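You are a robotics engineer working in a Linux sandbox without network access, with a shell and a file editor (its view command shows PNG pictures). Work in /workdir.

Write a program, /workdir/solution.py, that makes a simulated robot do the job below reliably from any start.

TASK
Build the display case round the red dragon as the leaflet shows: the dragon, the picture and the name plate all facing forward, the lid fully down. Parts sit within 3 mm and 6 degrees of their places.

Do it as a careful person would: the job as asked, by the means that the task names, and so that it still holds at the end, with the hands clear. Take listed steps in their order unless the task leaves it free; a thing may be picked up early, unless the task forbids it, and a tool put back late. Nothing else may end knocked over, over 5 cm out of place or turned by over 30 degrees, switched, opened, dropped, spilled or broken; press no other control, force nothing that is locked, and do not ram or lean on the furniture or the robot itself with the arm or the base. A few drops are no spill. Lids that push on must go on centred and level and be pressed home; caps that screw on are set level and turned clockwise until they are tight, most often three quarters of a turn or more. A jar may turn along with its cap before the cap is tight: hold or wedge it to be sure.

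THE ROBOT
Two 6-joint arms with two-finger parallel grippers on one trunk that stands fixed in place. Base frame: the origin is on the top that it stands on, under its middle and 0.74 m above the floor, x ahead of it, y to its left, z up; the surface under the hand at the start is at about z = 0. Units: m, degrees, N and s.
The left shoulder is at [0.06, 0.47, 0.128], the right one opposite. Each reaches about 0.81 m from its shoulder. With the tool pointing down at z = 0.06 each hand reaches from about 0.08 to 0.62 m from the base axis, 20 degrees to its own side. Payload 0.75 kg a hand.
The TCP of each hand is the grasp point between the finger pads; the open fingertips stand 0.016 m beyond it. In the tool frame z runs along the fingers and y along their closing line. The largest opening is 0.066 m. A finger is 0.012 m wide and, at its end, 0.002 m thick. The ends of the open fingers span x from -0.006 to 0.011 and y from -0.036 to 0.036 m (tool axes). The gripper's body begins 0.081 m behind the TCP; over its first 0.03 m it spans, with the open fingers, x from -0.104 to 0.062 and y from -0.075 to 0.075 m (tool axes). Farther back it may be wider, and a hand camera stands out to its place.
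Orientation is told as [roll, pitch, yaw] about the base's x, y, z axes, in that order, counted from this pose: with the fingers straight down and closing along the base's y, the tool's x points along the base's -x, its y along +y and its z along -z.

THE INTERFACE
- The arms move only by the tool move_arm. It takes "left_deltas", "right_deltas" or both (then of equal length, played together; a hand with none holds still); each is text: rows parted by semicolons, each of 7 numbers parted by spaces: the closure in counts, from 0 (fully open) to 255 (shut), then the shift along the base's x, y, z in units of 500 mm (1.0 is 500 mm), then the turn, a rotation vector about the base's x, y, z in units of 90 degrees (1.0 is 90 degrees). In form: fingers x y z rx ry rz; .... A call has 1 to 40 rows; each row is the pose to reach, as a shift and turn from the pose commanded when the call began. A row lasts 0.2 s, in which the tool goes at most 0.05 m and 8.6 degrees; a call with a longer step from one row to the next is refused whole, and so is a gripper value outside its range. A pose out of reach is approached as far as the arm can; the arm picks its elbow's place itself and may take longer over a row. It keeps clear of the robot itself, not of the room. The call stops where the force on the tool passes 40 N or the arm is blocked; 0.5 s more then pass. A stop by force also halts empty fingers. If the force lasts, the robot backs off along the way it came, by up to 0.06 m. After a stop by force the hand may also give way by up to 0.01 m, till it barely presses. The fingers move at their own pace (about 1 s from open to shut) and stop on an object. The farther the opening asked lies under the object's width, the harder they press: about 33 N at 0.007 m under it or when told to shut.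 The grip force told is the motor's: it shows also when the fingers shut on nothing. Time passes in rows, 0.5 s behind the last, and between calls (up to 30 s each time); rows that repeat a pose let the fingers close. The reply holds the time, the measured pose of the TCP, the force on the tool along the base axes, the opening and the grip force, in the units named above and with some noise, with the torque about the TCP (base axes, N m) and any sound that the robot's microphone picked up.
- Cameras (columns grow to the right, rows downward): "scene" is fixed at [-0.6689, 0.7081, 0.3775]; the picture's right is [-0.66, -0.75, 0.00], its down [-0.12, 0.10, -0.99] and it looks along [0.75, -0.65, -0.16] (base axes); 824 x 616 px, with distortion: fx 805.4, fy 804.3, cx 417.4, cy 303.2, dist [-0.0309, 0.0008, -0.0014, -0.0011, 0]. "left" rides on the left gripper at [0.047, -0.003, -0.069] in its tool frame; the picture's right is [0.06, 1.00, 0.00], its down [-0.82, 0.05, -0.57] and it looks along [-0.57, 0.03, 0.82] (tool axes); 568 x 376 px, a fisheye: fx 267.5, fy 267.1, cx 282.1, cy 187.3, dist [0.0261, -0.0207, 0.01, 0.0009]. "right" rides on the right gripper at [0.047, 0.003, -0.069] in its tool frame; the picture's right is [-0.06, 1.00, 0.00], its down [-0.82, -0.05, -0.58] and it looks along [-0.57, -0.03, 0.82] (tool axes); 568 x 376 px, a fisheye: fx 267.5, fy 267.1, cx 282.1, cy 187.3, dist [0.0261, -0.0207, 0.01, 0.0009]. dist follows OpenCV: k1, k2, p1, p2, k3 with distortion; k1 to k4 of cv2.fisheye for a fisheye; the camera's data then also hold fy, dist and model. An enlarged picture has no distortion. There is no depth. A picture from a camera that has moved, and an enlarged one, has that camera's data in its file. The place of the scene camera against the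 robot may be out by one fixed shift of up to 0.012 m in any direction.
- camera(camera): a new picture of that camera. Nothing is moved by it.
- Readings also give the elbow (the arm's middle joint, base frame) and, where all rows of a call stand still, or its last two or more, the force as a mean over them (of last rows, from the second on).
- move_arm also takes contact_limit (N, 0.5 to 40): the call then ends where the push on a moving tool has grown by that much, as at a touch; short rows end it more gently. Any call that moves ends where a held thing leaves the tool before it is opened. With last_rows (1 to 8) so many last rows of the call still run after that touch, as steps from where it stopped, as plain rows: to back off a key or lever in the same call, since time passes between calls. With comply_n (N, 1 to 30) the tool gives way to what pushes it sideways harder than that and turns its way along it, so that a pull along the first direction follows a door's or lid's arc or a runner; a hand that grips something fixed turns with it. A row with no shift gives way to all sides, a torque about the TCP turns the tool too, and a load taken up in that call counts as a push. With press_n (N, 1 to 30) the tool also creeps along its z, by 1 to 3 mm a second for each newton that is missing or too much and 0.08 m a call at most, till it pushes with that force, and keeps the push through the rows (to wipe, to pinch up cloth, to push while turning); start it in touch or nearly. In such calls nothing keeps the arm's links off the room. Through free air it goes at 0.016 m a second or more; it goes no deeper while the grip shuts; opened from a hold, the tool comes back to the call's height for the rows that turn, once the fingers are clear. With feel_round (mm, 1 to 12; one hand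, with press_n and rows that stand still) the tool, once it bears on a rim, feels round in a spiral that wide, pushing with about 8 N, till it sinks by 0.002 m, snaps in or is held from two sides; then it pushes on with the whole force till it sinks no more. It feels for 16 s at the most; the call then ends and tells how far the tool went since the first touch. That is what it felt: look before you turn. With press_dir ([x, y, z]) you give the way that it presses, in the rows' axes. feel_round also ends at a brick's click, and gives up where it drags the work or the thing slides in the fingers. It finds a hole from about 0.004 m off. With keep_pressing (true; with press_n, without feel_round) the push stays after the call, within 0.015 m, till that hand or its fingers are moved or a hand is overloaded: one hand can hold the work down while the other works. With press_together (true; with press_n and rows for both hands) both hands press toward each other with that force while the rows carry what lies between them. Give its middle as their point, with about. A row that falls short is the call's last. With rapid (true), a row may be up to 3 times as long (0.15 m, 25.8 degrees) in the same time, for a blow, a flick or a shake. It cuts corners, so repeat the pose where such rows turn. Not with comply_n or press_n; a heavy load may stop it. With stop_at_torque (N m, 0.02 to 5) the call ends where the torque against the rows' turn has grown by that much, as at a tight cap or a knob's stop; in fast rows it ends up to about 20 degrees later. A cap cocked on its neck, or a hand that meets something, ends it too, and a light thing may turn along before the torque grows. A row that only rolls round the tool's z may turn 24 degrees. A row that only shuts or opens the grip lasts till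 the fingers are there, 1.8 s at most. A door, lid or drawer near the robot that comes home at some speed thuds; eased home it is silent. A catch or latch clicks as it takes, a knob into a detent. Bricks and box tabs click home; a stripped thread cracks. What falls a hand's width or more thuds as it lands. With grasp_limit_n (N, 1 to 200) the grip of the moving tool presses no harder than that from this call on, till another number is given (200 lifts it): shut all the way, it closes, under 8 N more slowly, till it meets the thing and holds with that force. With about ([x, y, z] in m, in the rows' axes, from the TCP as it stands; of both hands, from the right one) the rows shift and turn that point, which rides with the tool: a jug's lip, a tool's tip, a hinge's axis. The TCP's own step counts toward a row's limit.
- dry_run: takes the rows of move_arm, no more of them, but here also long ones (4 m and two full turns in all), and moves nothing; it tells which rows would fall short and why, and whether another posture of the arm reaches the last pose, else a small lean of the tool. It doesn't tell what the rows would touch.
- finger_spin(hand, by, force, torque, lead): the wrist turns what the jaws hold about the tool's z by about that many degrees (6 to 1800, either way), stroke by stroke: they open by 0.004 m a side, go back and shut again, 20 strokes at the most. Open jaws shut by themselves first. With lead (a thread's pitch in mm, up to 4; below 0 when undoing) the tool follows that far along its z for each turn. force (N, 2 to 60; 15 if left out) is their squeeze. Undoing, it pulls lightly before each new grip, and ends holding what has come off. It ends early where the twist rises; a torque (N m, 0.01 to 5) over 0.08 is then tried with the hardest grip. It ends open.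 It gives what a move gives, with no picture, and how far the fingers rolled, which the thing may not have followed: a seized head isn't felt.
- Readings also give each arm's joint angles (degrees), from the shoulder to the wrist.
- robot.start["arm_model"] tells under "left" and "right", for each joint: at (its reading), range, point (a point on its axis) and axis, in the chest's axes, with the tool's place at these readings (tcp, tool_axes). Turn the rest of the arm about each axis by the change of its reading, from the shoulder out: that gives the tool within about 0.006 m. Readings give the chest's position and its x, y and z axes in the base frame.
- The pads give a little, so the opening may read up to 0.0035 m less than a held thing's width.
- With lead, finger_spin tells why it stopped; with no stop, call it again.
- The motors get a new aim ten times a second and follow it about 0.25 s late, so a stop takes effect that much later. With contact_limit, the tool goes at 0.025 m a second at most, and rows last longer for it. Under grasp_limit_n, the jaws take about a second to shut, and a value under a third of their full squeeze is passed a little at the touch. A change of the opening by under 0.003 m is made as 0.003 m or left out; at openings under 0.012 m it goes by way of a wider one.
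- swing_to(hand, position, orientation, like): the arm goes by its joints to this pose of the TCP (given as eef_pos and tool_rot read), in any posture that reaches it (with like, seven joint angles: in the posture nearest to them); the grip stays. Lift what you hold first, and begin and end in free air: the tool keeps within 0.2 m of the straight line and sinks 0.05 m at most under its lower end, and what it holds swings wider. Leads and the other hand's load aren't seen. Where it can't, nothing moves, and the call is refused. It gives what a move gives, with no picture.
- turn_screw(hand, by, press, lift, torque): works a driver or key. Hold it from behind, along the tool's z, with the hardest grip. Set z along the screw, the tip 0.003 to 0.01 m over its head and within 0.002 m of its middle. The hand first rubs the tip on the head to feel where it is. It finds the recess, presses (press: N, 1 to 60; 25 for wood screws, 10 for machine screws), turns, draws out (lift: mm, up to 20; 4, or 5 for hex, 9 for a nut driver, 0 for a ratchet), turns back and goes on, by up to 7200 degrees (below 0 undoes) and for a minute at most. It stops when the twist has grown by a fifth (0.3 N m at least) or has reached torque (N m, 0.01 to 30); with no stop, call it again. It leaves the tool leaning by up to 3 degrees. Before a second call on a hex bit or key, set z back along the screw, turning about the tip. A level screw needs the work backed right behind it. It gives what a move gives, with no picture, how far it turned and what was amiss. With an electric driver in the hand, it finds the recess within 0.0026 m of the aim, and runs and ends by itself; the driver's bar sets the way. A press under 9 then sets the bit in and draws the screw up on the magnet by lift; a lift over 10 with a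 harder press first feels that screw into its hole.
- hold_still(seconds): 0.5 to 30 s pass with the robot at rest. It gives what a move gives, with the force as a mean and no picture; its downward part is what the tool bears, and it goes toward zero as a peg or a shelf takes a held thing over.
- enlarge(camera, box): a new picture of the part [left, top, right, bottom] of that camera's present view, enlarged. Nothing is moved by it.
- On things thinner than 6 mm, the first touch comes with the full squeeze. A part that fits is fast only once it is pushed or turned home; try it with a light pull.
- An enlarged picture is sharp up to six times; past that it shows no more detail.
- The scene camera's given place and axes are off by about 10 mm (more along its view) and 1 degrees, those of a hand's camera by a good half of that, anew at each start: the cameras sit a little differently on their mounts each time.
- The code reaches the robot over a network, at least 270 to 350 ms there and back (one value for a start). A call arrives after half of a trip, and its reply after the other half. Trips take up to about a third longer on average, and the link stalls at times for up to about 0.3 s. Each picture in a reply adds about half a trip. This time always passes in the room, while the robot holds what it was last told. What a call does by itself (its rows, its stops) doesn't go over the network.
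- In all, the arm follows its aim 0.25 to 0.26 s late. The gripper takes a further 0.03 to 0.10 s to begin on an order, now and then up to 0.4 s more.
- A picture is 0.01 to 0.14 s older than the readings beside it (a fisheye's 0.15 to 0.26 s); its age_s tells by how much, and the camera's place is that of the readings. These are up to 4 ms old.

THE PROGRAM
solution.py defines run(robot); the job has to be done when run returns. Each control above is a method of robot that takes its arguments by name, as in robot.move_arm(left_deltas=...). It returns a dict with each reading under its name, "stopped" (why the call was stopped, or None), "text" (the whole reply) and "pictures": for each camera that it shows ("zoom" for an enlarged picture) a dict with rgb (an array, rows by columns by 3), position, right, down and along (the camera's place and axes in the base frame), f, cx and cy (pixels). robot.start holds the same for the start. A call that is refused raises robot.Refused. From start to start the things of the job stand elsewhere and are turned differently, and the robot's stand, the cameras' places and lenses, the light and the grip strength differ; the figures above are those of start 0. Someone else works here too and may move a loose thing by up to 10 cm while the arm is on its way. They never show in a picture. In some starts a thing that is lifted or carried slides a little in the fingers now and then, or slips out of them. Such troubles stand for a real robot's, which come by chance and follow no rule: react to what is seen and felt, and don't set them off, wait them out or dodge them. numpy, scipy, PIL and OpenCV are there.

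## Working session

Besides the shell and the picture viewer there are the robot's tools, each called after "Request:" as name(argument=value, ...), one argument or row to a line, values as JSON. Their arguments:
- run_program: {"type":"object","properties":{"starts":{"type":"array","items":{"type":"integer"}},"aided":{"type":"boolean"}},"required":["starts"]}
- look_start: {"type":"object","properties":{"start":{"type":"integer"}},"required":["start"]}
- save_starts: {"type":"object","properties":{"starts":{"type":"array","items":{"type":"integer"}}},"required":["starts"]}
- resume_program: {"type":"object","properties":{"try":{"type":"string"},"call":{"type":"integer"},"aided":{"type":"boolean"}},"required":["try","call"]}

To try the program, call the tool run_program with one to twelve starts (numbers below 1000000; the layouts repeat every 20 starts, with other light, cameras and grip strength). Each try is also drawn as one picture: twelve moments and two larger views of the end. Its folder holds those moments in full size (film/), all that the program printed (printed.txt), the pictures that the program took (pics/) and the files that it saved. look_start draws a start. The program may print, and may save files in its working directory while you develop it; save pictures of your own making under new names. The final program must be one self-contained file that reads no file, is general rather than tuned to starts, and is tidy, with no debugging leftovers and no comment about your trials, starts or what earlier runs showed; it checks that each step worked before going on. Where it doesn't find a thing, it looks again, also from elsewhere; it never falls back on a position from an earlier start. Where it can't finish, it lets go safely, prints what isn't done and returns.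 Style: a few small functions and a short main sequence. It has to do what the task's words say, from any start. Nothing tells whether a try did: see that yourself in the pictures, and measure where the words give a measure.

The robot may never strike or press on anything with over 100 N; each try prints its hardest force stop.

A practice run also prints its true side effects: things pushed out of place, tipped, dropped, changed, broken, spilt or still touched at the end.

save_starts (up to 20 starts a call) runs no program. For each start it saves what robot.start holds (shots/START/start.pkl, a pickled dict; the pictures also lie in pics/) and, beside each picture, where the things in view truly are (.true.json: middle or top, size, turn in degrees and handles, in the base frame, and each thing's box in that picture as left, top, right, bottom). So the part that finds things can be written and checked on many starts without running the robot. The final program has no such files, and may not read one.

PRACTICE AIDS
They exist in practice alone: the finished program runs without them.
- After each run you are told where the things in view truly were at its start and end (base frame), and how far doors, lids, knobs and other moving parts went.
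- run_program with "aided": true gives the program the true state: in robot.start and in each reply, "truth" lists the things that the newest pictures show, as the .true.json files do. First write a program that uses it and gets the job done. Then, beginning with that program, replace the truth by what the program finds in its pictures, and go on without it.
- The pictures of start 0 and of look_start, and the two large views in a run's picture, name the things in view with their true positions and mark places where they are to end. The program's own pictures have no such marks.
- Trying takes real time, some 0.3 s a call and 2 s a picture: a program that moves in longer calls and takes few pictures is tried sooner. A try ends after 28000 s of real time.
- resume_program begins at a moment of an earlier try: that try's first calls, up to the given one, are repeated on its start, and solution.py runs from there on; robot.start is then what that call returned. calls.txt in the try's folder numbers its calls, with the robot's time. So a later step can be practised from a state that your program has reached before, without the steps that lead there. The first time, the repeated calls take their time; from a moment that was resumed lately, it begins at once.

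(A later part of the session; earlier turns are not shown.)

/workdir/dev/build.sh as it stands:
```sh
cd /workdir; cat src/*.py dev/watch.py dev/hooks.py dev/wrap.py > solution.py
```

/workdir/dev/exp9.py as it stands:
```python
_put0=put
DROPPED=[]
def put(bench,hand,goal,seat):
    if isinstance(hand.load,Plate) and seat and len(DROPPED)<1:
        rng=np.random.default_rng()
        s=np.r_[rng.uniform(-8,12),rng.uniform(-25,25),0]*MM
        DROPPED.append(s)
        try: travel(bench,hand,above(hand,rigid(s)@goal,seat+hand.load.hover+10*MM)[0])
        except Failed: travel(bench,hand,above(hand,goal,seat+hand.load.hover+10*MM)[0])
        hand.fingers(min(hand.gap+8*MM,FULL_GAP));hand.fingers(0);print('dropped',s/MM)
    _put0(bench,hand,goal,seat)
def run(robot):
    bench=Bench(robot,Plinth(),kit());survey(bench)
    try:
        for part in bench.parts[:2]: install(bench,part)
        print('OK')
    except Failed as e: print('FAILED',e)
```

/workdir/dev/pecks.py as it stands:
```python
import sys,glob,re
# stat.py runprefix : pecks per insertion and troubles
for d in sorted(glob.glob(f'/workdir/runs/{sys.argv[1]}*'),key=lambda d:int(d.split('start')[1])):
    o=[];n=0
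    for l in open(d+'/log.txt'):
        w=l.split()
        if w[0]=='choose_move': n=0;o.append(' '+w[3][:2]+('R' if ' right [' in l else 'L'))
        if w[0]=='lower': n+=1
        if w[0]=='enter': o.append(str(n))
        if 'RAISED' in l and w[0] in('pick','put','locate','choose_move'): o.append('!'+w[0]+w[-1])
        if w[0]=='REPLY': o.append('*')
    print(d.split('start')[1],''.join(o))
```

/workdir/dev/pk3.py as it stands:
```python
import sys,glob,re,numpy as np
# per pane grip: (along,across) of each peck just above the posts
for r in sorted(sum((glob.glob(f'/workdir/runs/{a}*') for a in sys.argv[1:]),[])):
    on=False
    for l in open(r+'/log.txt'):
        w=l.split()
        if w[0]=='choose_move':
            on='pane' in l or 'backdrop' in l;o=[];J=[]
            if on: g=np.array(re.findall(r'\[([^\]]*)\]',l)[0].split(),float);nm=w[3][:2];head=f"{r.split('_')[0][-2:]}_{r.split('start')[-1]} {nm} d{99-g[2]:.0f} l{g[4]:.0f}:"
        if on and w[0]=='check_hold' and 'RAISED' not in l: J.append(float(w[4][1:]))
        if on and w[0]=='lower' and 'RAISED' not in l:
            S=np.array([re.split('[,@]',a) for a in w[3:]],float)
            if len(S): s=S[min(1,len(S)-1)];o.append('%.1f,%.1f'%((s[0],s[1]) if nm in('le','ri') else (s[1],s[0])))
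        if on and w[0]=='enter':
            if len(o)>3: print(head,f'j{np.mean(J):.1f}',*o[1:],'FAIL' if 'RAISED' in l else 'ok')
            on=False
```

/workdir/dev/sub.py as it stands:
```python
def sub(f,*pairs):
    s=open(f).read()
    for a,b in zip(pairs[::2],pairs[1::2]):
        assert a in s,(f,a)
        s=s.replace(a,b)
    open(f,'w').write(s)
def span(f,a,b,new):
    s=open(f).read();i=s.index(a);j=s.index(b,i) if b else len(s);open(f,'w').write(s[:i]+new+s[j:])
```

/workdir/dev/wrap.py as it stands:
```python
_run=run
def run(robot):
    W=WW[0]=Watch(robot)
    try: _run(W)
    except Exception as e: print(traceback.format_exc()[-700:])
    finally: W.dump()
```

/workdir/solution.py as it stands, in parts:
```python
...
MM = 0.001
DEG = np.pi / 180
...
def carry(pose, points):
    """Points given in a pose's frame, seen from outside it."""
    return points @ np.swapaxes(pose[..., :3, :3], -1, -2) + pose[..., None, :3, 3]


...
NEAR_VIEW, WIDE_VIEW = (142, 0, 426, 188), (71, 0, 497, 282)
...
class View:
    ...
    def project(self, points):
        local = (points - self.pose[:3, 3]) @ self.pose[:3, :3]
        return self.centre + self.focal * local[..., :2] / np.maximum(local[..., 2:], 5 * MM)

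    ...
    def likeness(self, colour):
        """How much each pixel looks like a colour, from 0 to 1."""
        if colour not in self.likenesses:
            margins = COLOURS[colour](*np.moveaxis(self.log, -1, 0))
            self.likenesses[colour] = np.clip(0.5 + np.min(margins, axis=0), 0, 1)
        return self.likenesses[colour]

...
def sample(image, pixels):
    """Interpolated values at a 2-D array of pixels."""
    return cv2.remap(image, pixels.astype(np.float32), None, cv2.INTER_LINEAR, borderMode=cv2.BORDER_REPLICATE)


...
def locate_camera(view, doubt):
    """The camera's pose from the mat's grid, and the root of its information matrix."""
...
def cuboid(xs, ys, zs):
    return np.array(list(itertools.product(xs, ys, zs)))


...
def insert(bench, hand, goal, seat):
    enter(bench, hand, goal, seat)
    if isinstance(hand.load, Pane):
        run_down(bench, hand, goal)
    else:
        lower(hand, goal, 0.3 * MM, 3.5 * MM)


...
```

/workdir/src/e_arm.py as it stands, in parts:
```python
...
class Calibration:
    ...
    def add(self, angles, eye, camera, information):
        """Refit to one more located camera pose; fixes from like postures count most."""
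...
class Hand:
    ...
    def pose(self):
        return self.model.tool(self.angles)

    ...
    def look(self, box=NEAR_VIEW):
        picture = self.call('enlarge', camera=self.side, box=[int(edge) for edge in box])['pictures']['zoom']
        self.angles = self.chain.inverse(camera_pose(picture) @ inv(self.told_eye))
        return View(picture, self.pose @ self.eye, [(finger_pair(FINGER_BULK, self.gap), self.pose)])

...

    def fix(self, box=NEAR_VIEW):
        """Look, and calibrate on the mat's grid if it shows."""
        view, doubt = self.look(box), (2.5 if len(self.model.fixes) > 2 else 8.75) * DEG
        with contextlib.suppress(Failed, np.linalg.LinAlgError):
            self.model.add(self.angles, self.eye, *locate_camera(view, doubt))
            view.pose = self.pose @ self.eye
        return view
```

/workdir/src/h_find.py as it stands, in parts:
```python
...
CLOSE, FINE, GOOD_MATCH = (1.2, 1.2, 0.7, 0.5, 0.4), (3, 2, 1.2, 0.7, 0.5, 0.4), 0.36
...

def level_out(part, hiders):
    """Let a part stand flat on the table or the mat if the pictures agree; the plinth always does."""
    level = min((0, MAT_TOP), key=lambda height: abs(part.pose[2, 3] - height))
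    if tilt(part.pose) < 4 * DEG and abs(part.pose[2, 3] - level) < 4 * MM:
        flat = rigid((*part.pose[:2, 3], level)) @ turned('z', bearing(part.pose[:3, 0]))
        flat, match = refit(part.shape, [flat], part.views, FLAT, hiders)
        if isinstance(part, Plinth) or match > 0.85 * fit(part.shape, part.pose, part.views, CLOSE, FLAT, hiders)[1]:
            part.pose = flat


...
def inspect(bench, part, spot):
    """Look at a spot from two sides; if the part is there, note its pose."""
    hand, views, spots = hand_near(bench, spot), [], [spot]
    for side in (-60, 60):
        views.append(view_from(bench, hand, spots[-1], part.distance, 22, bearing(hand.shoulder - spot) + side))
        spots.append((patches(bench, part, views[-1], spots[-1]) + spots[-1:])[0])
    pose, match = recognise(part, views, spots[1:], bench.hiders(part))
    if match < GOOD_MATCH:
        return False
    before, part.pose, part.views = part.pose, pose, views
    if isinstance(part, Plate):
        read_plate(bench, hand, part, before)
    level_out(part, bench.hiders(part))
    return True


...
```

```bash
cd /workdir; python - <<'E'
import sys;sys.path.insert(0,'dev')
from sub import *
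span('src/e_arm.py','    def fix(self, box=NEAR_VIEW):',None,'''    def fix(self, box=NEAR_VIEW):
        """Look, and calibrate on the mat's grid if it shows; from low down, a big jump means miscounted lines."""
        view, doubt = self.look(box), (2.5 if len(self.model.fixes) > 2 else 8.75) * DEG
        with contextlib.suppress(Failed, np.linalg.LinAlgError):
            camera, information = locate_camera(view, doubt)
            if view.pose[2, 3] > 150 * MM or norm((camera - view.pose)[:3, 3]) < 5 * MM:
                self.model.add(self.angles, self.eye, camera, information)
                view.pose = self.pose @ self.eye
        return view


''')
sub('src/h_find.py','''def level_out(part, hiders):''','''def shows_colour(part, views, pose):
    """Whether a part's colour shows round its mark in any view."""
    spots = carry(pose, (cuboid(*[(-3, 0, 3)] * 3) + part.mark) * MM)
    return any(sample(view.likeness(part.colour), view.project(spots)[None]).mean() > 0.25 for view in views)


def level_out(part, hiders):''','''    if match < GOOD_MATCH:
        return False
    before''','''    if match < GOOD_MATCH or not (isinstance(part, Plinth) or shows_colour(part, views, pose)):
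        return False
    before''')
E
cat src/*.py dev/watch.py dev/hooks.py dev/exp9.py dev/wrap.py > solution.py
```

```text
(no output)
```

Request:
run_program(
  starts=[3,10,12,15,17,4],
  aided=true,
)

```text
start 3: the program ran to its end; ended at 501 s after 272 calls; force stops 0; side effects: none; picture: runs/054_start3/film.png
truly, at the start (base frame, m): dragon figurine middle [0.203, -0.027, 0.049], turned 2.0 degrees; name plate middle [0.254, -0.161, 0.02], turned -117.0 degrees; backdrop panel middle [0.429, 0.18, 0.058], turned -90.0 degrees; acrylic pane middle [0.369, 0.18, 0.058], turned -90.0 degrees; acrylic pane middle [0.309, 0.18, 0.058], turned -90.0 degrees; acrylic pane middle [0.249, 0.18, 0.058], turned -90.0 degrees; case lid middle [0.395, -0.19, 0.025], turned -90.0 degrees; case plinth middle [0.336, -0.005, 0.073], turned -90.0 degrees; work board middle [0.34, -0.005, 0.016], turned -90.0 degrees; display case leaflet middle [0.6, -0.005, 0.133], turned -90.0 degrees
truly, at the end (base frame, m): dragon figurine middle [0.35, -0.005, 0.075], turned -89.0 degrees; name plate middle [0.274, -0.004, 0.043], turned -90.0 degrees; backdrop panel middle [0.431, 0.18, 0.058], turned -90.0 degrees; acrylic pane middle [0.371, 0.18, 0.058], turned -90.0 degrees; acrylic pane middle [0.311, 0.18, 0.058], turned -90.0 degrees; acrylic pane middle [0.251, 0.18, 0.058], turned -90.0 degrees; case lid middle [0.395, -0.19, 0.025], turned -90.0 degrees; case plinth middle [0.336, -0.005, 0.073], turned -90.0 degrees; work board middle [0.34, -0.005, 0.016], turned -90.0 degrees; display case leaflet middle [0.6, -0.005, 0.133], turned -90.0 degrees
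dropped [4.58 0.62 0.  ]
Trying again: the name plate is not in the fingers.
Trying again: the name plate has swung too far in the fingers.
OK

start 10: the program ran to its end; ended at 421 s after 207 calls; force stops 0; side effects: none; picture: runs/054_start10/film.png
truly, at the start (base frame, m): dragon figurine middle [0.233, -0.068, 0.049], turned -117.0 degrees; name plate middle [0.423, -0.232, 0.02], turned 170.0 degrees; backdrop panel middle [0.429, 0.23, 0.058], turned -90.0 degrees; acrylic pane middle [0.369, 0.23, 0.058], turned -90.0 degrees; acrylic pane middle [0.309, 0.23, 0.058], turned -90.0 degrees; acrylic pane middle [0.249, 0.23, 0.058], turned -90.0 degrees; case lid middle [0.403, -0.123, 0.025], turned -13.0 degrees; case plinth middle [0.336, 0.045, 0.073], turned -90.0 degrees; work board middle [0.34, 0.045, 0.016], turned -90.0 degrees; display case leaflet middle [0.6, 0.045, 0.133], turned -90.0 degrees
truly, at the end (base frame, m): dragon figurine middle [0.351, 0.044, 0.075], turned -90.0 degrees; name plate middle [0.274, 0.045, 0.043], turned -90.0 degrees; backdrop panel middle [0.429, 0.23, 0.058], turned -90.0 degrees; acrylic pane middle [0.369, 0.23, 0.058], turned -90.0 degrees; acrylic pane middle [0.309, 0.23, 0.058], turned -90.0 degrees; acrylic pane middle [0.249, 0.23, 0.058], turned -90.0 degrees; case lid middle [0.403, -0.123, 0.025], turned -13.0 degrees; case plinth middle [0.336, 0.045, 0.073], turned -90.0 degrees; work board middle [0.34, 0.045, 0.016], turned -90.0 degrees; display case leaflet middle [0.6, 0.045, 0.133], turned -90.0 degrees
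dropped [-1.82 21.85  0.  ]
Trying again: the name plate is not in the fingers.
Trying again: the right arm fell short.
OK

start 12: the program ran to its end; ended at 458 s after 226 calls; force stops 0; side effects: none; picture: runs/054_start12/film.png
truly, at the start (base frame, m): dragon figurine middle [0.154, -0.16, 0.049], turned 48.0 degrees; name plate middle [0.242, -0.152, 0.02], turned -56.0 degrees; backdrop panel middle [0.379, 0.23, 0.058], turned -90.0 degrees; acrylic pane middle [0.319, 0.23, 0.058], turned -90.0 degrees; acrylic pane middle [0.259, 0.23, 0.058], turned -90.0 degrees; acrylic pane middle [0.199, 0.23, 0.058], turned -90.0 degrees; case lid middle [0.342, -0.18, 0.025], turned 97.0 degrees; case plinth middle [0.286, 0.045, 0.073], turned -90.0 degrees; work board middle [0.29, 0.045, 0.016], turned -90.0 degrees; display case leaflet middle [0.554, 0.092, 0.133], turned -90.0 degrees
truly, at the end (base frame, m): dragon figurine middle [0.3, 0.043, 0.075], turned -90.0 degrees; name plate middle [0.224, 0.045, 0.043], turned -90.0 degrees; backdrop panel middle [0.379, 0.23, 0.058], turned -90.0 degrees; acrylic pane middle [0.319, 0.23, 0.058], turned -90.0 degrees; acrylic pane middle [0.259, 0.23, 0.058], turned -90.0 degrees; acrylic pane middle [0.199, 0.23, 0.058], turned -90.0 degrees; case lid middle [0.342, -0.18, 0.025], turned 97.0 degrees; case plinth middle [0.286, 0.045, 0.073], turned -90.0 degrees; work board middle [0.29, 0.045, 0.016], turned -90.0 degrees; display case leaflet middle [0.554, 0.092, 0.133], turned -90.0 degrees
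dropped [-3.73 17.48  0.  ]
Trying again: the name plate is not in the fingers.
OK

start 15: the program ran to its end; ended at 581 s after 301 calls; force stops 0; side effects: none; picture: runs/054_start15/film.png
truly, at the start (base frame, m): dragon figurine middle [0.167, 0.057, 0.049], turned -84.0 degrees; name plate middle [0.16, -0.097, 0.02], turned 178.0 degrees; backdrop panel middle [0.379, 0.28, 0.058], turned -90.0 degrees; acrylic pane middle [0.319, 0.28, 0.058], turned -90.0 degrees; acrylic pane middle [0.259, 0.28, 0.058], turned -90.0 degrees; acrylic pane middle [0.199, 0.28, 0.058], turned -90.0 degrees; case lid middle [0.33, -0.07, 0.025], turned -82.0 degrees; case plinth middle [0.286, 0.095, 0.073], turned -90.0 degrees; work board middle [0.29, 0.095, 0.016], turned -90.0 degrees; display case leaflet middle [0.552, 0.069, 0.133], turned -91.0 degrees
truly, at the end (base frame, m): dragon figurine middle [0.301, 0.094, 0.075], turned -90.0 degrees; name plate middle [0.224, 0.095, 0.043], turned -90.0 degrees; backdrop panel middle [0.379, 0.28, 0.058], turned -90.0 degrees; acrylic pane middle [0.319, 0.28, 0.058], turned -90.0 degrees; acrylic pane middle [0.259, 0.28, 0.058], turned -90.0 degrees; acrylic pane middle [0.199, 0.28, 0.058], turned -90.0 degrees; case lid middle [0.33, -0.07, 0.025], turned -82.0 degrees; case plinth middle [0.286, 0.095, 0.073], turned -90.0 degrees; work board middle [0.29, 0.095, 0.016], turned -90.0 degrees; display case leaflet middle [0.552, 0.069, 0.133], turned -91.0 degrees
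dropped [ 11.55 -22.31   0.  ]
Trying again: the name plate is not in the fingers.
Trying again: the name plate has swung too far in the fingers.
OK

start 17: the program ran to its end; ended at 323 s after 170 calls; force stops 0; side effects: none; picture: runs/054_start17/film.png
truly, at the start (base frame, m): dragon figurine middle [0.103, -0.027, 0.049], turned -83.0 degrees; name plate middle [0.114, 0.115, 0.02], turned -143.0 degrees; backdrop panel middle [0.329, 0.23, 0.058], turned -90.0 degrees; acrylic pane middle [0.269, 0.23, 0.058], turned -90.0 degrees; acrylic pane middle [0.209, 0.23, 0.058], turned -90.0 degrees; acrylic pane middle [0.149, 0.23, 0.058], turned -90.0 degrees; case lid middle [0.264, -0.099, 0.025], turned 0.0 degrees; display case leaflet middle [0.499, 0.062, 0.133], turned -88.0 degrees; case plinth middle [0.236, 0.045, 0.073], turned -90.0 degrees; work board middle [0.24, 0.045, 0.016], turned -90.0 degrees
truly, at the end (base frame, m): dragon figurine middle [0.25, 0.043, 0.075], turned -90.0 degrees; name plate middle [0.174, 0.045, 0.043], turned -90.0 degrees; backdrop panel middle [0.329, 0.23, 0.058], turned -90.0 degrees; acrylic pane middle [0.269, 0.23, 0.058], turned -90.0 degrees; acrylic pane middle [0.209, 0.23, 0.058], turned -90.0 degrees; acrylic pane middle [0.149, 0.23, 0.058], turned -90.0 degrees; case lid middle [0.264, -0.099, 0.025], turned 0.0 degrees; case plinth middle [0.236, 0.045, 0.073], turned -90.0 degrees; work board middle [0.24, 0.045, 0.016], turned -90.0 degrees; display case leaflet middle [0.499, 0.062, 0.133], turned -88.0 degrees
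dropped [-7.19 19.66  0.  ]
Trying again: the name plate is not in the fingers.
OK

start 4: the program ran to its end; ended at 427 s after 242 calls; force stops 0; side effects: none; picture: runs/054_start4/film.png
truly, at the start (base frame, m): dragon figurine middle [0.208, -0.172, 0.049], turned 117.0 degrees; name plate middle [0.258, -0.205, 0.02], turned -81.0 degrees; backdrop panel middle [0.429, 0.13, 0.058], turned -90.0 degrees; acrylic pane middle [0.369, 0.13, 0.058], turned -90.0 degrees; acrylic pane middle [0.309, 0.13, 0.058], turned -90.0 degrees; acrylic pane middle [0.249, 0.13, 0.058], turned -90.0 degrees; case lid middle [0.381, -0.267, 0.025], turned -171.0 degrees; case plinth middle [0.336, -0.055, 0.073], turned -90.0 degrees; work board middle [0.34, -0.055, 0.016], turned -90.0 degrees; display case leaflet middle [0.6, -0.058, 0.133], turned -90.0 degrees
truly, at the end (base frame, m): dragon figurine middle [0.351, -0.056, 0.075], turned -90.0 degrees; name plate middle [0.274, -0.056, 0.043], turned -89.0 degrees; backdrop panel middle [0.431, 0.13, 0.058], turned -90.0 degrees; acrylic pane middle [0.371, 0.13, 0.058], turned -90.0 degrees; acrylic pane middle [0.31, 0.13, 0.058], turned -90.0 degrees; acrylic pane middle [0.25, 0.13, 0.058], turned -90.0 degrees; case lid middle [0.381, -0.267, 0.025], turned -172.0 degrees; case plinth middle [0.336, -0.055, 0.073], turned -90.0 degrees; work board middle [0.34, -0.055, 0.016], turned -90.0 degrees; display case leaflet middle [0.6, -0.058, 0.133], turned -90.0 degrees
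dropped [  2.02 -13.11   0.  ]
Trying again: the name plate is not in the fingers.
OK
```

```bash
cd /workdir; for s in 3 15; do sh dev/lg 054_start$s | grep -v "settle\|plinth\|locate" | grep -B10 -A8 "swung" | cut -c1-130 ; echo; done; sh dev/lg 054_start10 | grep -v "plinth\|locate" | grep -B8 -A3 -m1 "fell short" | cut -c1-130
```

```text
 choose_move c182 v72 name plate right [0.8 -0 13.9 -0 50 180 ] 0.056 [-65.9 -0 31 -0 -0 -0 ] 0.007
 travel c183 v72 [1 2 0]
 L c184 v73 loc1 j0.9 m0.80 [-105.9 -258.9 11.3 -8.3 89.3 171.7] 
 L c187 v74 loc1 j0.6 m0.80 [-105.9 -259 11.3 -8.2 89.4 171.8] 
 L c194 v75 loc0 j0.7 m0.79 [-105.9 -259 11.5 -18.2 89.5 161.8] 
 H c197 v76 loc1 j0.9 m0.94 at [-106 -261.5 31.6 6.3 88.7 -174.4] tip [-1 0 11.1] gap 55.1 
 pick c197 v76
 travel c199 v76 [-2 -3 -0]
 H c200 v77 loc1 j2.0 m0.85 at [-67.4 -0.8 61.8 -0 -0.6 0.4] tip [-0.8 0.1 10.4] gap 55.1 
 headroom c200 v77 1
 put RAISED Failed('the name plate has swung too far in the fingers') call 200 v 77
 H c201 v78 loc1 j0.0 m0.86 at [-67.5 -0.8 62 -0.4 -0.6 0.2] tip [-0.7 0.1 10.2] gap 55.1 
 travel c203 v78 [0 -4 -4]
 H c204 v79 loc1 j0.8 m0.94 at [-102 -263.3 28.2 11.6 86 -169.3] tip [-2.8 0 14.2] gap 55.1 
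 headroom c204 v79 0
 H c209 v80 loc1 j0.5 m0.92 at [-104.7 -260.7 30.9 -32.6 89.6 147 ] tip [-2.7 0 14.1] gap 55.1 
 lower c214 v80 0.3,-0.7,0.2@13.1 0.6,0.3,0.3@9.7 0.1,0.9,0.3@5.3 0.1,-0.0,0.3@1.8
 put c217 v80
 inspect c224 v84 name plate True [-118 -259 12] m0.65 [-106.1 -258.6 10.3 -6.4 87.6 174 ] 

 choose_move c164 v72 name plate left [0.9 0 11.2 0 -70 0 ] 0.056 [-66 0.1 31 0 0 0 ] 0.007
 travel c165 v72 [-1 -0 -3]
 L c166 v73 loc1 j1.0 m0.84 [-53.7 -22.4 37.9 -0 -0.7 -1.9] 
 L c173 v74 loc0 j0.5 m0.84 [-53.8 -22.4 38.1 0 -0.5 -1.9] 
 L c176 v75 loc0 j0.7 m0.84 [-53.8 -22.4 38.1 -0 -0.5 -1.9] 
 H c179 v76 loc0 j0.4 m0.80 at [-54.2 -23 60.9 0.3 3.3 -1.9] tip [1.1 0.1 10.4] gap 55.1 
 pick c179 v76
 travel c180 v76 [2 -1 -2]
 H c181 v77 loc0 j0.6 m0.84 at [-65.2 0.2 59.7 0.4 7.1 0 ] tip [0.8 -0.1 10.2] gap 55.1 
 headroom c181 v77 4
 put RAISED Failed('the name plate has swung too far in the fingers') call 181 v 77
 H c182 v78 loc0 j0.1 m0.83 at [-65.2 0.1 59.9 0.4 7.1 -0.1] tip [0.8 0.1 10.2] gap 55.1 
 travel c183 v78 [0 -0 -1]
 H c184 v79 loc0 j0.5 m0.88 at [-53.6 -23.5 60.8 0 -0 -1.8] tip [0.8 0.7 10.2] gap 55.1 
 headroom c184 v79 0
 H c189 v80 loc0 j0.5 m0.83 at [-52.9 -23.1 57.9 0 -0.7 -1.6] tip [0.9 0.7 10.2] gap 55.1 
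 lower c194 v80 0.6,-0.1,0.4@13.2 0.7,0.0,0.4@9.5 0.8,0.1,0.3@6.1 0.8,0.2,0.3@2.3
 put c197 v80
 inspect c204 v84 name plate True [-54 -22 50] m0.69 [-72.6 -20.8 41.2 -177.1 87.2 -179.2] 

 H RAISED Failed('the name plate is not in the fingers') call 119 v 46
 put RAISED Failed('the name plate is not in the fingers') call 119 v 46
 inspect c125 v48 name plate False [83 -277 20] m0.46 [81.2 -287 -2 -0.4 13.1 89.8] 
 travel c132 v52 [-1 -1 -3]
 inspect c139 v56 name plate True [-65 32 20] m0.45 [-73 22.1 45.7 1 14.8 1.1] 
 choose_move c143 v58 name plate right [1 -0 11.5 -180 90 0 ] 0.056 [-105 -100 11.5 -180 90 0 ] 0.0
 travel c144 v58 [-2 0 -3]
REPLY 146 right hand out of reach, approached as far as the arm can row 10 (row 10: the arm would meet the robot's body; short by 
 travel RAISED Failed('the right arm fell short') call 148 v 58
 pick RAISED Failed('the right arm fell short') call 148 v 58
 inspect c155 v62 name plate True [-70 22 57] m0.86 [-68.5 21.6 62 180 -0.5 0.1] 
 choose_move c159 v64 name plate right [0.3 0 10.6 0 -20 0 ] 0.056 [-65.9 0.1 31 -0 0 0.1] 0.007
```

```bash
cd /workdir; sh dev/build.sh; cat src/*.py > bak/cand_C.py
```

```text
(no output)
```

Request:
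run_program(
  starts=[300,301,302,303,304,305,306,307,308,309],
  aided=true,
)

```text
start 300: the program ran to its end; ended at 786 s after 524 calls; force stops 0; side effects: none; picture: runs/055_start300/film.png
truly, at the start (base frame, m): dragon figurine middle [0.143, -0.123, 0.049], turned -80.0 degrees; name plate middle [0.194, -0.317, 0.016], turned -109.0 degrees; backdrop panel middle [0.329, 0.18, 0.058], turned -90.0 degrees; acrylic pane middle [0.269, 0.18, 0.058], turned -90.0 degrees; acrylic pane middle [0.209, 0.18, 0.058], turned -90.0 degrees; acrylic pane middle [0.149, 0.18, 0.058], turned -90.0 degrees; case lid middle [0.295, -0.19, 0.025], turned -90.0 degrees; case plinth middle [0.236, -0.005, 0.073], turned -90.0 degrees; work board middle [0.24, -0.005, 0.016], turned -90.0 degrees; display case leaflet middle [0.5, -0.005, 0.133], turned -90.0 degrees
truly, at the end (base frame, m): dragon figurine middle [0.251, -0.005, 0.075], turned -90.0 degrees; name plate middle [0.174, -0.005, 0.043], turned -89.0 degrees; backdrop panel middle [0.3, -0.005, 0.088], turned -90.0 degrees; acrylic pane middle [0.25, 0.045, 0.088], turned -180.0 degrees; acrylic pane middle [0.2, -0.005, 0.088], turned 90.0 degrees; acrylic pane middle [0.25, -0.055, 0.088], turned 180.0 degrees; case lid middle [0.25, -0.005, 0.147], turned 90.0 degrees
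The display case is built.

start 301: the program ran to its end; ended at 711 s after 476 calls; force stops 0; side effects: none; picture: runs/055_start301/film.png
truly, at the start (base frame, m): dragon figurine middle [0.202, -0.053, 0.049], turned -61.0 degrees; name plate middle [0.127, 0.058, 0.008], turned 63.0 degrees; backdrop panel middle [0.379, 0.28, 0.058], turned -90.0 degrees; acrylic pane middle [0.319, 0.28, 0.058], turned -90.0 degrees; acrylic pane middle [0.259, 0.28, 0.058], turned -90.0 degrees; acrylic pane middle [0.199, 0.28, 0.058], turned -90.0 degrees; case lid middle [0.345, -0.09, 0.025], turned -90.0 degrees; case plinth middle [0.286, 0.095, 0.073], turned -90.0 degrees; work board middle [0.29, 0.095, 0.016], turned -90.0 degrees; display case leaflet middle [0.557, 0.113, 0.133], turned -91.0 degrees
truly, at the end (base frame, m): dragon figurine middle [0.3, 0.094, 0.075], turned -90.0 degrees; name plate middle [0.224, 0.095, 0.043], turned -91.0 degrees; backdrop panel middle [0.35, 0.095, 0.088], turned -90.0 degrees; acrylic pane middle [0.299, 0.145, 0.088], turned 0.0 degrees; acrylic pane middle [0.249, 0.095, 0.088], turned 90.0 degrees; acrylic pane middle [0.299, 0.045, 0.088], turned -180.0 degrees; case lid middle [0.299, 0.094, 0.147], turned -90.0 degrees; case plinth middle [0.286, 0.095, 0.073], turned -90.0 degrees; work board middle [0.29, 0.095, 0.016], turned -90.0 degrees
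The display case is built.

start 302: the program ran to its end; ended at 789 s after 488 calls; force stops 0; side effects: none; picture: runs/055_start302/film.png
truly, at the start (base frame, m): dragon figurine middle [0.081, -0.193, 0.045], turned 50.0 degrees; name plate middle [0.181, -0.238, 0.02], turned -5.0 degrees; backdrop panel middle [0.329, 0.13, 0.058], turned -90.0 degrees; acrylic pane middle [0.269, 0.13, 0.058], turned -90.0 degrees; acrylic pane middle [0.209, 0.13, 0.058], turned -90.0 degrees; acrylic pane middle [0.149, 0.13, 0.058], turned -90.0 degrees; case lid middle [0.295, -0.24, 0.025], turned -90.0 degrees; display case leaflet middle [0.504, -0.042, 0.133], turned -89.0 degrees; case plinth middle [0.236, -0.055, 0.073], turned -90.0 degrees; work board middle [0.24, -0.055, 0.016], turned -90.0 degrees
truly, at the end (base frame, m): dragon figurine middle [0.252, -0.056, 0.075], turned -90.0 degrees; name plate middle [0.174, -0.055, 0.043], turned -90.0 degrees; backdrop panel middle [0.301, -0.055, 0.088], turned -90.0 degrees; acrylic pane middle [0.25, -0.005, 0.088], turned 0.0 degrees; acrylic pane middle [0.2, -0.055, 0.088], turned -90.0 degrees; acrylic pane middle [0.251, -0.105, 0.088], turned 180.0 degrees; case lid middle [0.251, -0.055, 0.147], turned 180.0 degrees
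The display case is built.

start 303: the program ran to its end; ended at 865 s after 582 calls; force stops 0; side effects: none; picture: runs/055_start303/film.png
truly, at the start (base frame, m): dragon figurine middle [0.203, -0.027, 0.049], turned 2.0 degrees; name plate middle [0.254, -0.161, 0.02], turned -117.0 degrees; backdrop panel middle [0.429, 0.18, 0.058], turned -90.0 degrees; acrylic pane middle [0.369, 0.18, 0.058], turned -90.0 degrees; acrylic pane middle [0.309, 0.18, 0.058], turned -90.0 degrees; acrylic pane middle [0.249, 0.18, 0.058], turned -90.0 degrees; case lid middle [0.395, -0.19, 0.025], turned -90.0 degrees; case plinth middle [0.336, -0.005, 0.073], turned -90.0 degrees; work board middle [0.34, -0.005, 0.016], turned -90.0 degrees; display case leaflet middle [0.6, -0.005, 0.133], turned -90.0 degrees
truly, at the end (base frame, m): dragon figurine middle [0.351, -0.005, 0.075], turned -90.0 degrees; name plate middle [0.274, -0.005, 0.043], turned -90.0 degrees; backdrop panel middle [0.399, -0.005, 0.088], turned -90.0 degrees; acrylic pane middle [0.35, 0.045, 0.088], turned 180.0 degrees; acrylic pane middle [0.299, -0.005, 0.088], turned -90.0 degrees; acrylic pane middle [0.35, -0.055, 0.088], turned -180.0 degrees; case lid middle [0.349, -0.004, 0.147], turned 180.0 degrees
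The display case is built.

start 304: the program ran to its end; ended at 781 s after 483 calls; force stops 0; side effects: none; picture: runs/055_start304/film.png
truly, at the start (base frame, m): dragon figurine middle [0.208, -0.172, 0.049], turned 117.0 degrees; name plate middle [0.258, -0.205, 0.02], turned -81.0 degrees; backdrop panel middle [0.429, 0.13, 0.058], turned -90.0 degrees; acrylic pane middle [0.369, 0.13, 0.058], turned -90.0 degrees; acrylic pane middle [0.309, 0.13, 0.058], turned -90.0 degrees; acrylic pane middle [0.249, 0.13, 0.058], turned -90.0 degrees; case lid middle [0.381, -0.267, 0.025], turned -171.0 degrees; case plinth middle [0.336, -0.055, 0.073], turned -90.0 degrees; work board middle [0.34, -0.055, 0.016], turned -90.0 degrees; display case leaflet middle [0.6, -0.058, 0.133], turned -90.0 degrees
truly, at the end (base frame, m): dragon figurine middle [0.351, -0.056, 0.075], turned -90.0 degrees; name plate middle [0.274, -0.055, 0.043], turned -90.0 degrees; backdrop panel middle [0.4, -0.055, 0.088], turned -90.0 degrees; acrylic pane middle [0.35, -0.005, 0.088], turned 0.0 degrees; acrylic pane middle [0.3, -0.055, 0.088], turned -90.0 degrees; acrylic pane middle [0.35, -0.105, 0.088], turned 180.0 degrees; case lid middle [0.35, -0.055, 0.147], turned 0.0 degrees
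The display case is built.

start 305: the program ran to its end; ended at 975 s after 567 calls; force stops 0; side effects: none; picture: runs/055_start305/film.png
truly, at the start (base frame, m): dragon figurine middle [0.29, -0.32, 0.014], turned 174.0 degrees; name plate middle [0.206, -0.162, 0.02], turned -90.0 degrees; backdrop panel middle [0.379, 0.23, 0.058], turned -90.0 degrees; acrylic pane middle [0.319, 0.23, 0.058], turned -90.0 degrees; acrylic pane middle [0.259, 0.23, 0.058], turned -90.0 degrees; acrylic pane middle [0.199, 0.23, 0.058], turned -90.0 degrees; case lid middle [0.345, -0.14, 0.025], turned -90.0 degrees; case plinth middle [0.286, 0.045, 0.073], turned -90.0 degrees; work board middle [0.29, 0.045, 0.016], turned -90.0 degrees; display case leaflet middle [0.55, 0.045, 0.133], turned -90.0 degrees
truly, at the end (base frame, m): dragon figurine middle [0.301, 0.043, 0.075], turned -91.0 degrees; name plate middle [0.224, 0.044, 0.043], turned -90.0 degrees; backdrop panel middle [0.35, 0.045, 0.088], turned -90.0 degrees; acrylic pane middle [0.3, 0.094, 0.088], turned 180.0 degrees; acrylic pane middle [0.25, 0.044, 0.088], turned 90.0 degrees; acrylic pane middle [0.3, -0.005, 0.088], turned 0.0 degrees; case lid middle [0.299, 0.045, 0.147], turned 180.0 degrees
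Trying again: the right arm was stopped: stopped in row 9 (right hand): the held thing left the tool; the commanded pose is now the measured one.
The display case is built.

start 306: the program ran to its end; ended at 750 s after 459 calls; force stops 0; side effects: none; picture: runs/055_start306/film.png
truly, at the start (base frame, m): dragon figurine middle [0.077, -0.108, 0.044], turned -108.0 degrees; name plate middle [0.133, -0.176, 0.02], turned -66.0 degrees; backdrop panel middle [0.329, 0.23, 0.058], turned -90.0 degrees; acrylic pane middle [0.269, 0.23, 0.058], turned -90.0 degrees; acrylic pane middle [0.209, 0.23, 0.058], turned -90.0 degrees; acrylic pane middle [0.149, 0.23, 0.058], turned -90.0 degrees; case lid middle [0.259, -0.153, 0.025], turned -99.0 degrees; display case leaflet middle [0.505, 0.026, 0.133], turned -90.0 degrees; case plinth middle [0.236, 0.045, 0.073], turned -90.0 degrees; work board middle [0.24, 0.045, 0.016], turned -90.0 degrees
truly, at the end (base frame, m): dragon figurine middle [0.25, 0.045, 0.075], turned -90.0 degrees; name plate middle [0.174, 0.046, 0.043], turned -90.0 degrees; backdrop panel middle [0.299, 0.046, 0.088], turned -90.0 degrees; acrylic pane middle [0.249, 0.096, 0.088], turned -180.0 degrees; acrylic pane middle [0.2, 0.045, 0.088], turned -90.0 degrees; acrylic pane middle [0.25, -0.005, 0.088], turned 0.0 degrees; case lid middle [0.249, 0.045, 0.147], turned 0.0 degrees
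The display case is built.

start 307: the program ran to its end; ended at 762 s after 474 calls; force stops 0; side effects: none; picture: runs/055_start307/film.png
truly, at the start (base frame, m): dragon figurine middle [0.167, -0.288, 0.049], turned -11.0 degrees; name plate middle [0.218, -0.201, 0.02], turned -174.0 degrees; backdrop panel middle [0.379, 0.08, 0.058], turned -90.0 degrees; acrylic pane middle [0.319, 0.08, 0.058], turned -90.0 degrees; acrylic pane middle [0.259, 0.08, 0.058], turned -90.0 degrees; acrylic pane middle [0.199, 0.08, 0.058], turned -90.0 degrees; case lid middle [0.366, -0.327, 0.025], turned -168.0 degrees; case plinth middle [0.286, -0.105, 0.073], turned -90.0 degrees; work board middle [0.29, -0.105, 0.016], turned -90.0 degrees; display case leaflet middle [0.556, -0.115, 0.133], turned -91.0 degrees
truly, at the end (base frame, m): dragon figurine middle [0.302, -0.105, 0.075], turned -90.0 degrees; name plate middle [0.224, -0.104, 0.043], turned -91.0 degrees; backdrop panel middle [0.35, -0.105, 0.088], turned -90.0 degrees; acrylic pane middle [0.301, -0.054, 0.088], turned 180.0 degrees; acrylic pane middle [0.251, -0.104, 0.088], turned -90.0 degrees; acrylic pane middle [0.3, -0.154, 0.088], turned 180.0 degrees; case lid middle [0.3, -0.104, 0.147], turned 90.0 degrees; case plinth middle [0.286, -0.104, 0.073], turned -90.0 degrees; work board middle [0.29, -0.105, 0.016], turned -90.0 degrees
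The display case is built.

start 308: the program ran to its end; ended at 765 s after 490 calls; force stops 0; side effects: none; picture: runs/055_start308/film.png
truly, at the start (base frame, m): dragon figurine middle [0.207, 0.026, 0.049], turned 119.0 degrees; name plate middle [0.201, -0.093, 0.02], turned 144.0 degrees; backdrop panel middle [0.429, 0.18, 0.058], turned -90.0 degrees; acrylic pane middle [0.369, 0.18, 0.058], turned -90.0 degrees; acrylic pane middle [0.309, 0.18, 0.058], turned -90.0 degrees; acrylic pane middle [0.249, 0.18, 0.058], turned -90.0 degrees; case lid middle [0.411, -0.184, 0.025], turned -77.0 degrees; case plinth middle [0.336, -0.005, 0.073], turned -90.0 degrees; work board middle [0.34, -0.005, 0.016], turned -90.0 degrees; display case leaflet middle [0.6, -0.005, 0.133], turned -90.0 degrees
truly, at the end (base frame, m): dragon figurine middle [0.351, -0.005, 0.075], turned -90.0 degrees; name plate middle [0.274, -0.005, 0.043], turned -90.0 degrees; backdrop panel middle [0.4, -0.005, 0.088], turned -90.0 degrees; acrylic pane middle [0.35, 0.045, 0.088], turned -180.0 degrees; acrylic pane middle [0.3, -0.005, 0.088], turned -90.0 degrees; acrylic pane middle [0.35, -0.055, 0.088], turned -180.0 degrees; case lid middle [0.35, -0.005, 0.147], turned 90.0 degrees
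The display case is built.

start 309: the program ran to its end; ended at 878 s after 543 calls; force stops 0; side effects: none; picture: runs/055_start309/film.png
truly, at the start (base frame, m): dragon figurine middle [0.12, -0.228, 0.049], turned 39.0 degrees; name plate middle [0.29, -0.315, 0.008], turned -155.0 degrees; backdrop panel middle [0.329, 0.18, 0.058], turned -90.0 degrees; acrylic pane middle [0.269, 0.18, 0.058], turned -90.0 degrees; acrylic pane middle [0.209, 0.18, 0.058], turned -90.0 degrees; acrylic pane middle [0.149, 0.18, 0.058], turned -90.0 degrees; case lid middle [0.278, -0.172, 0.025], turned 71.0 degrees; display case leaflet middle [0.496, 0.005, 0.133], turned -89.0 degrees; case plinth middle [0.236, -0.005, 0.073], turned -90.0 degrees; work board middle [0.24, -0.005, 0.016], turned -90.0 degrees
truly, at the end (base frame, m): dragon figurine middle [0.251, -0.005, 0.075], turned -90.0 degrees; name plate middle [0.174, -0.004, 0.043], turned -90.0 degrees; backdrop panel middle [0.3, -0.005, 0.088], turned -90.0 degrees; acrylic pane middle [0.25, 0.045, 0.088], turned 0.0 degrees; acrylic pane middle [0.2, -0.005, 0.088], turned 90.0 degrees; acrylic pane middle [0.25, -0.054, 0.088], turned -180.0 degrees; case lid middle [0.251, -0.004, 0.147], turned 0.0 degrees
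The display case is built.
```

```bash
cd /workdir; python dev/pecks.py 055; python dev/pk3.py 055
```

```text
300  drR3 naR1 baL3 leL3 frL2 riR2 liR1
301  drL1 naL naL1 baL2 leL2 frL2 riL2 liL1
302  drR1 naR2 baL2 leL3 frL3 riR2 liR1
303  drR6 naR1 baL2 leL5 frL2 riR2 liR1
304  drR1 naR1 baL3 leL3 frL3 riR2 liR1
305  drR*!put34 drR drL2 naR1 baL2 leL2 frL2 riL3 liR2
306  drR1 naR1 baL2 leL3 frL4 riL2 liR1
307  drR1 naR2 baR2 leR2 frR3 riR2 liR1
308  drR2 naL1 baL3 leL3 frL3 riR3 liR1
309  drR1 naR naR2 baL3 leL3 frL3 riR2 liR1
55_303 le d48 l6: j0.4 -1.4,-1.0 1.2,-1.0 -1.3,-0.8 -1.0,-0.3 ok
55_306 fr d48 l-0: j0.5 -0.5,-0.9 -0.2,-0.2 -0.1,0.3 ok
```

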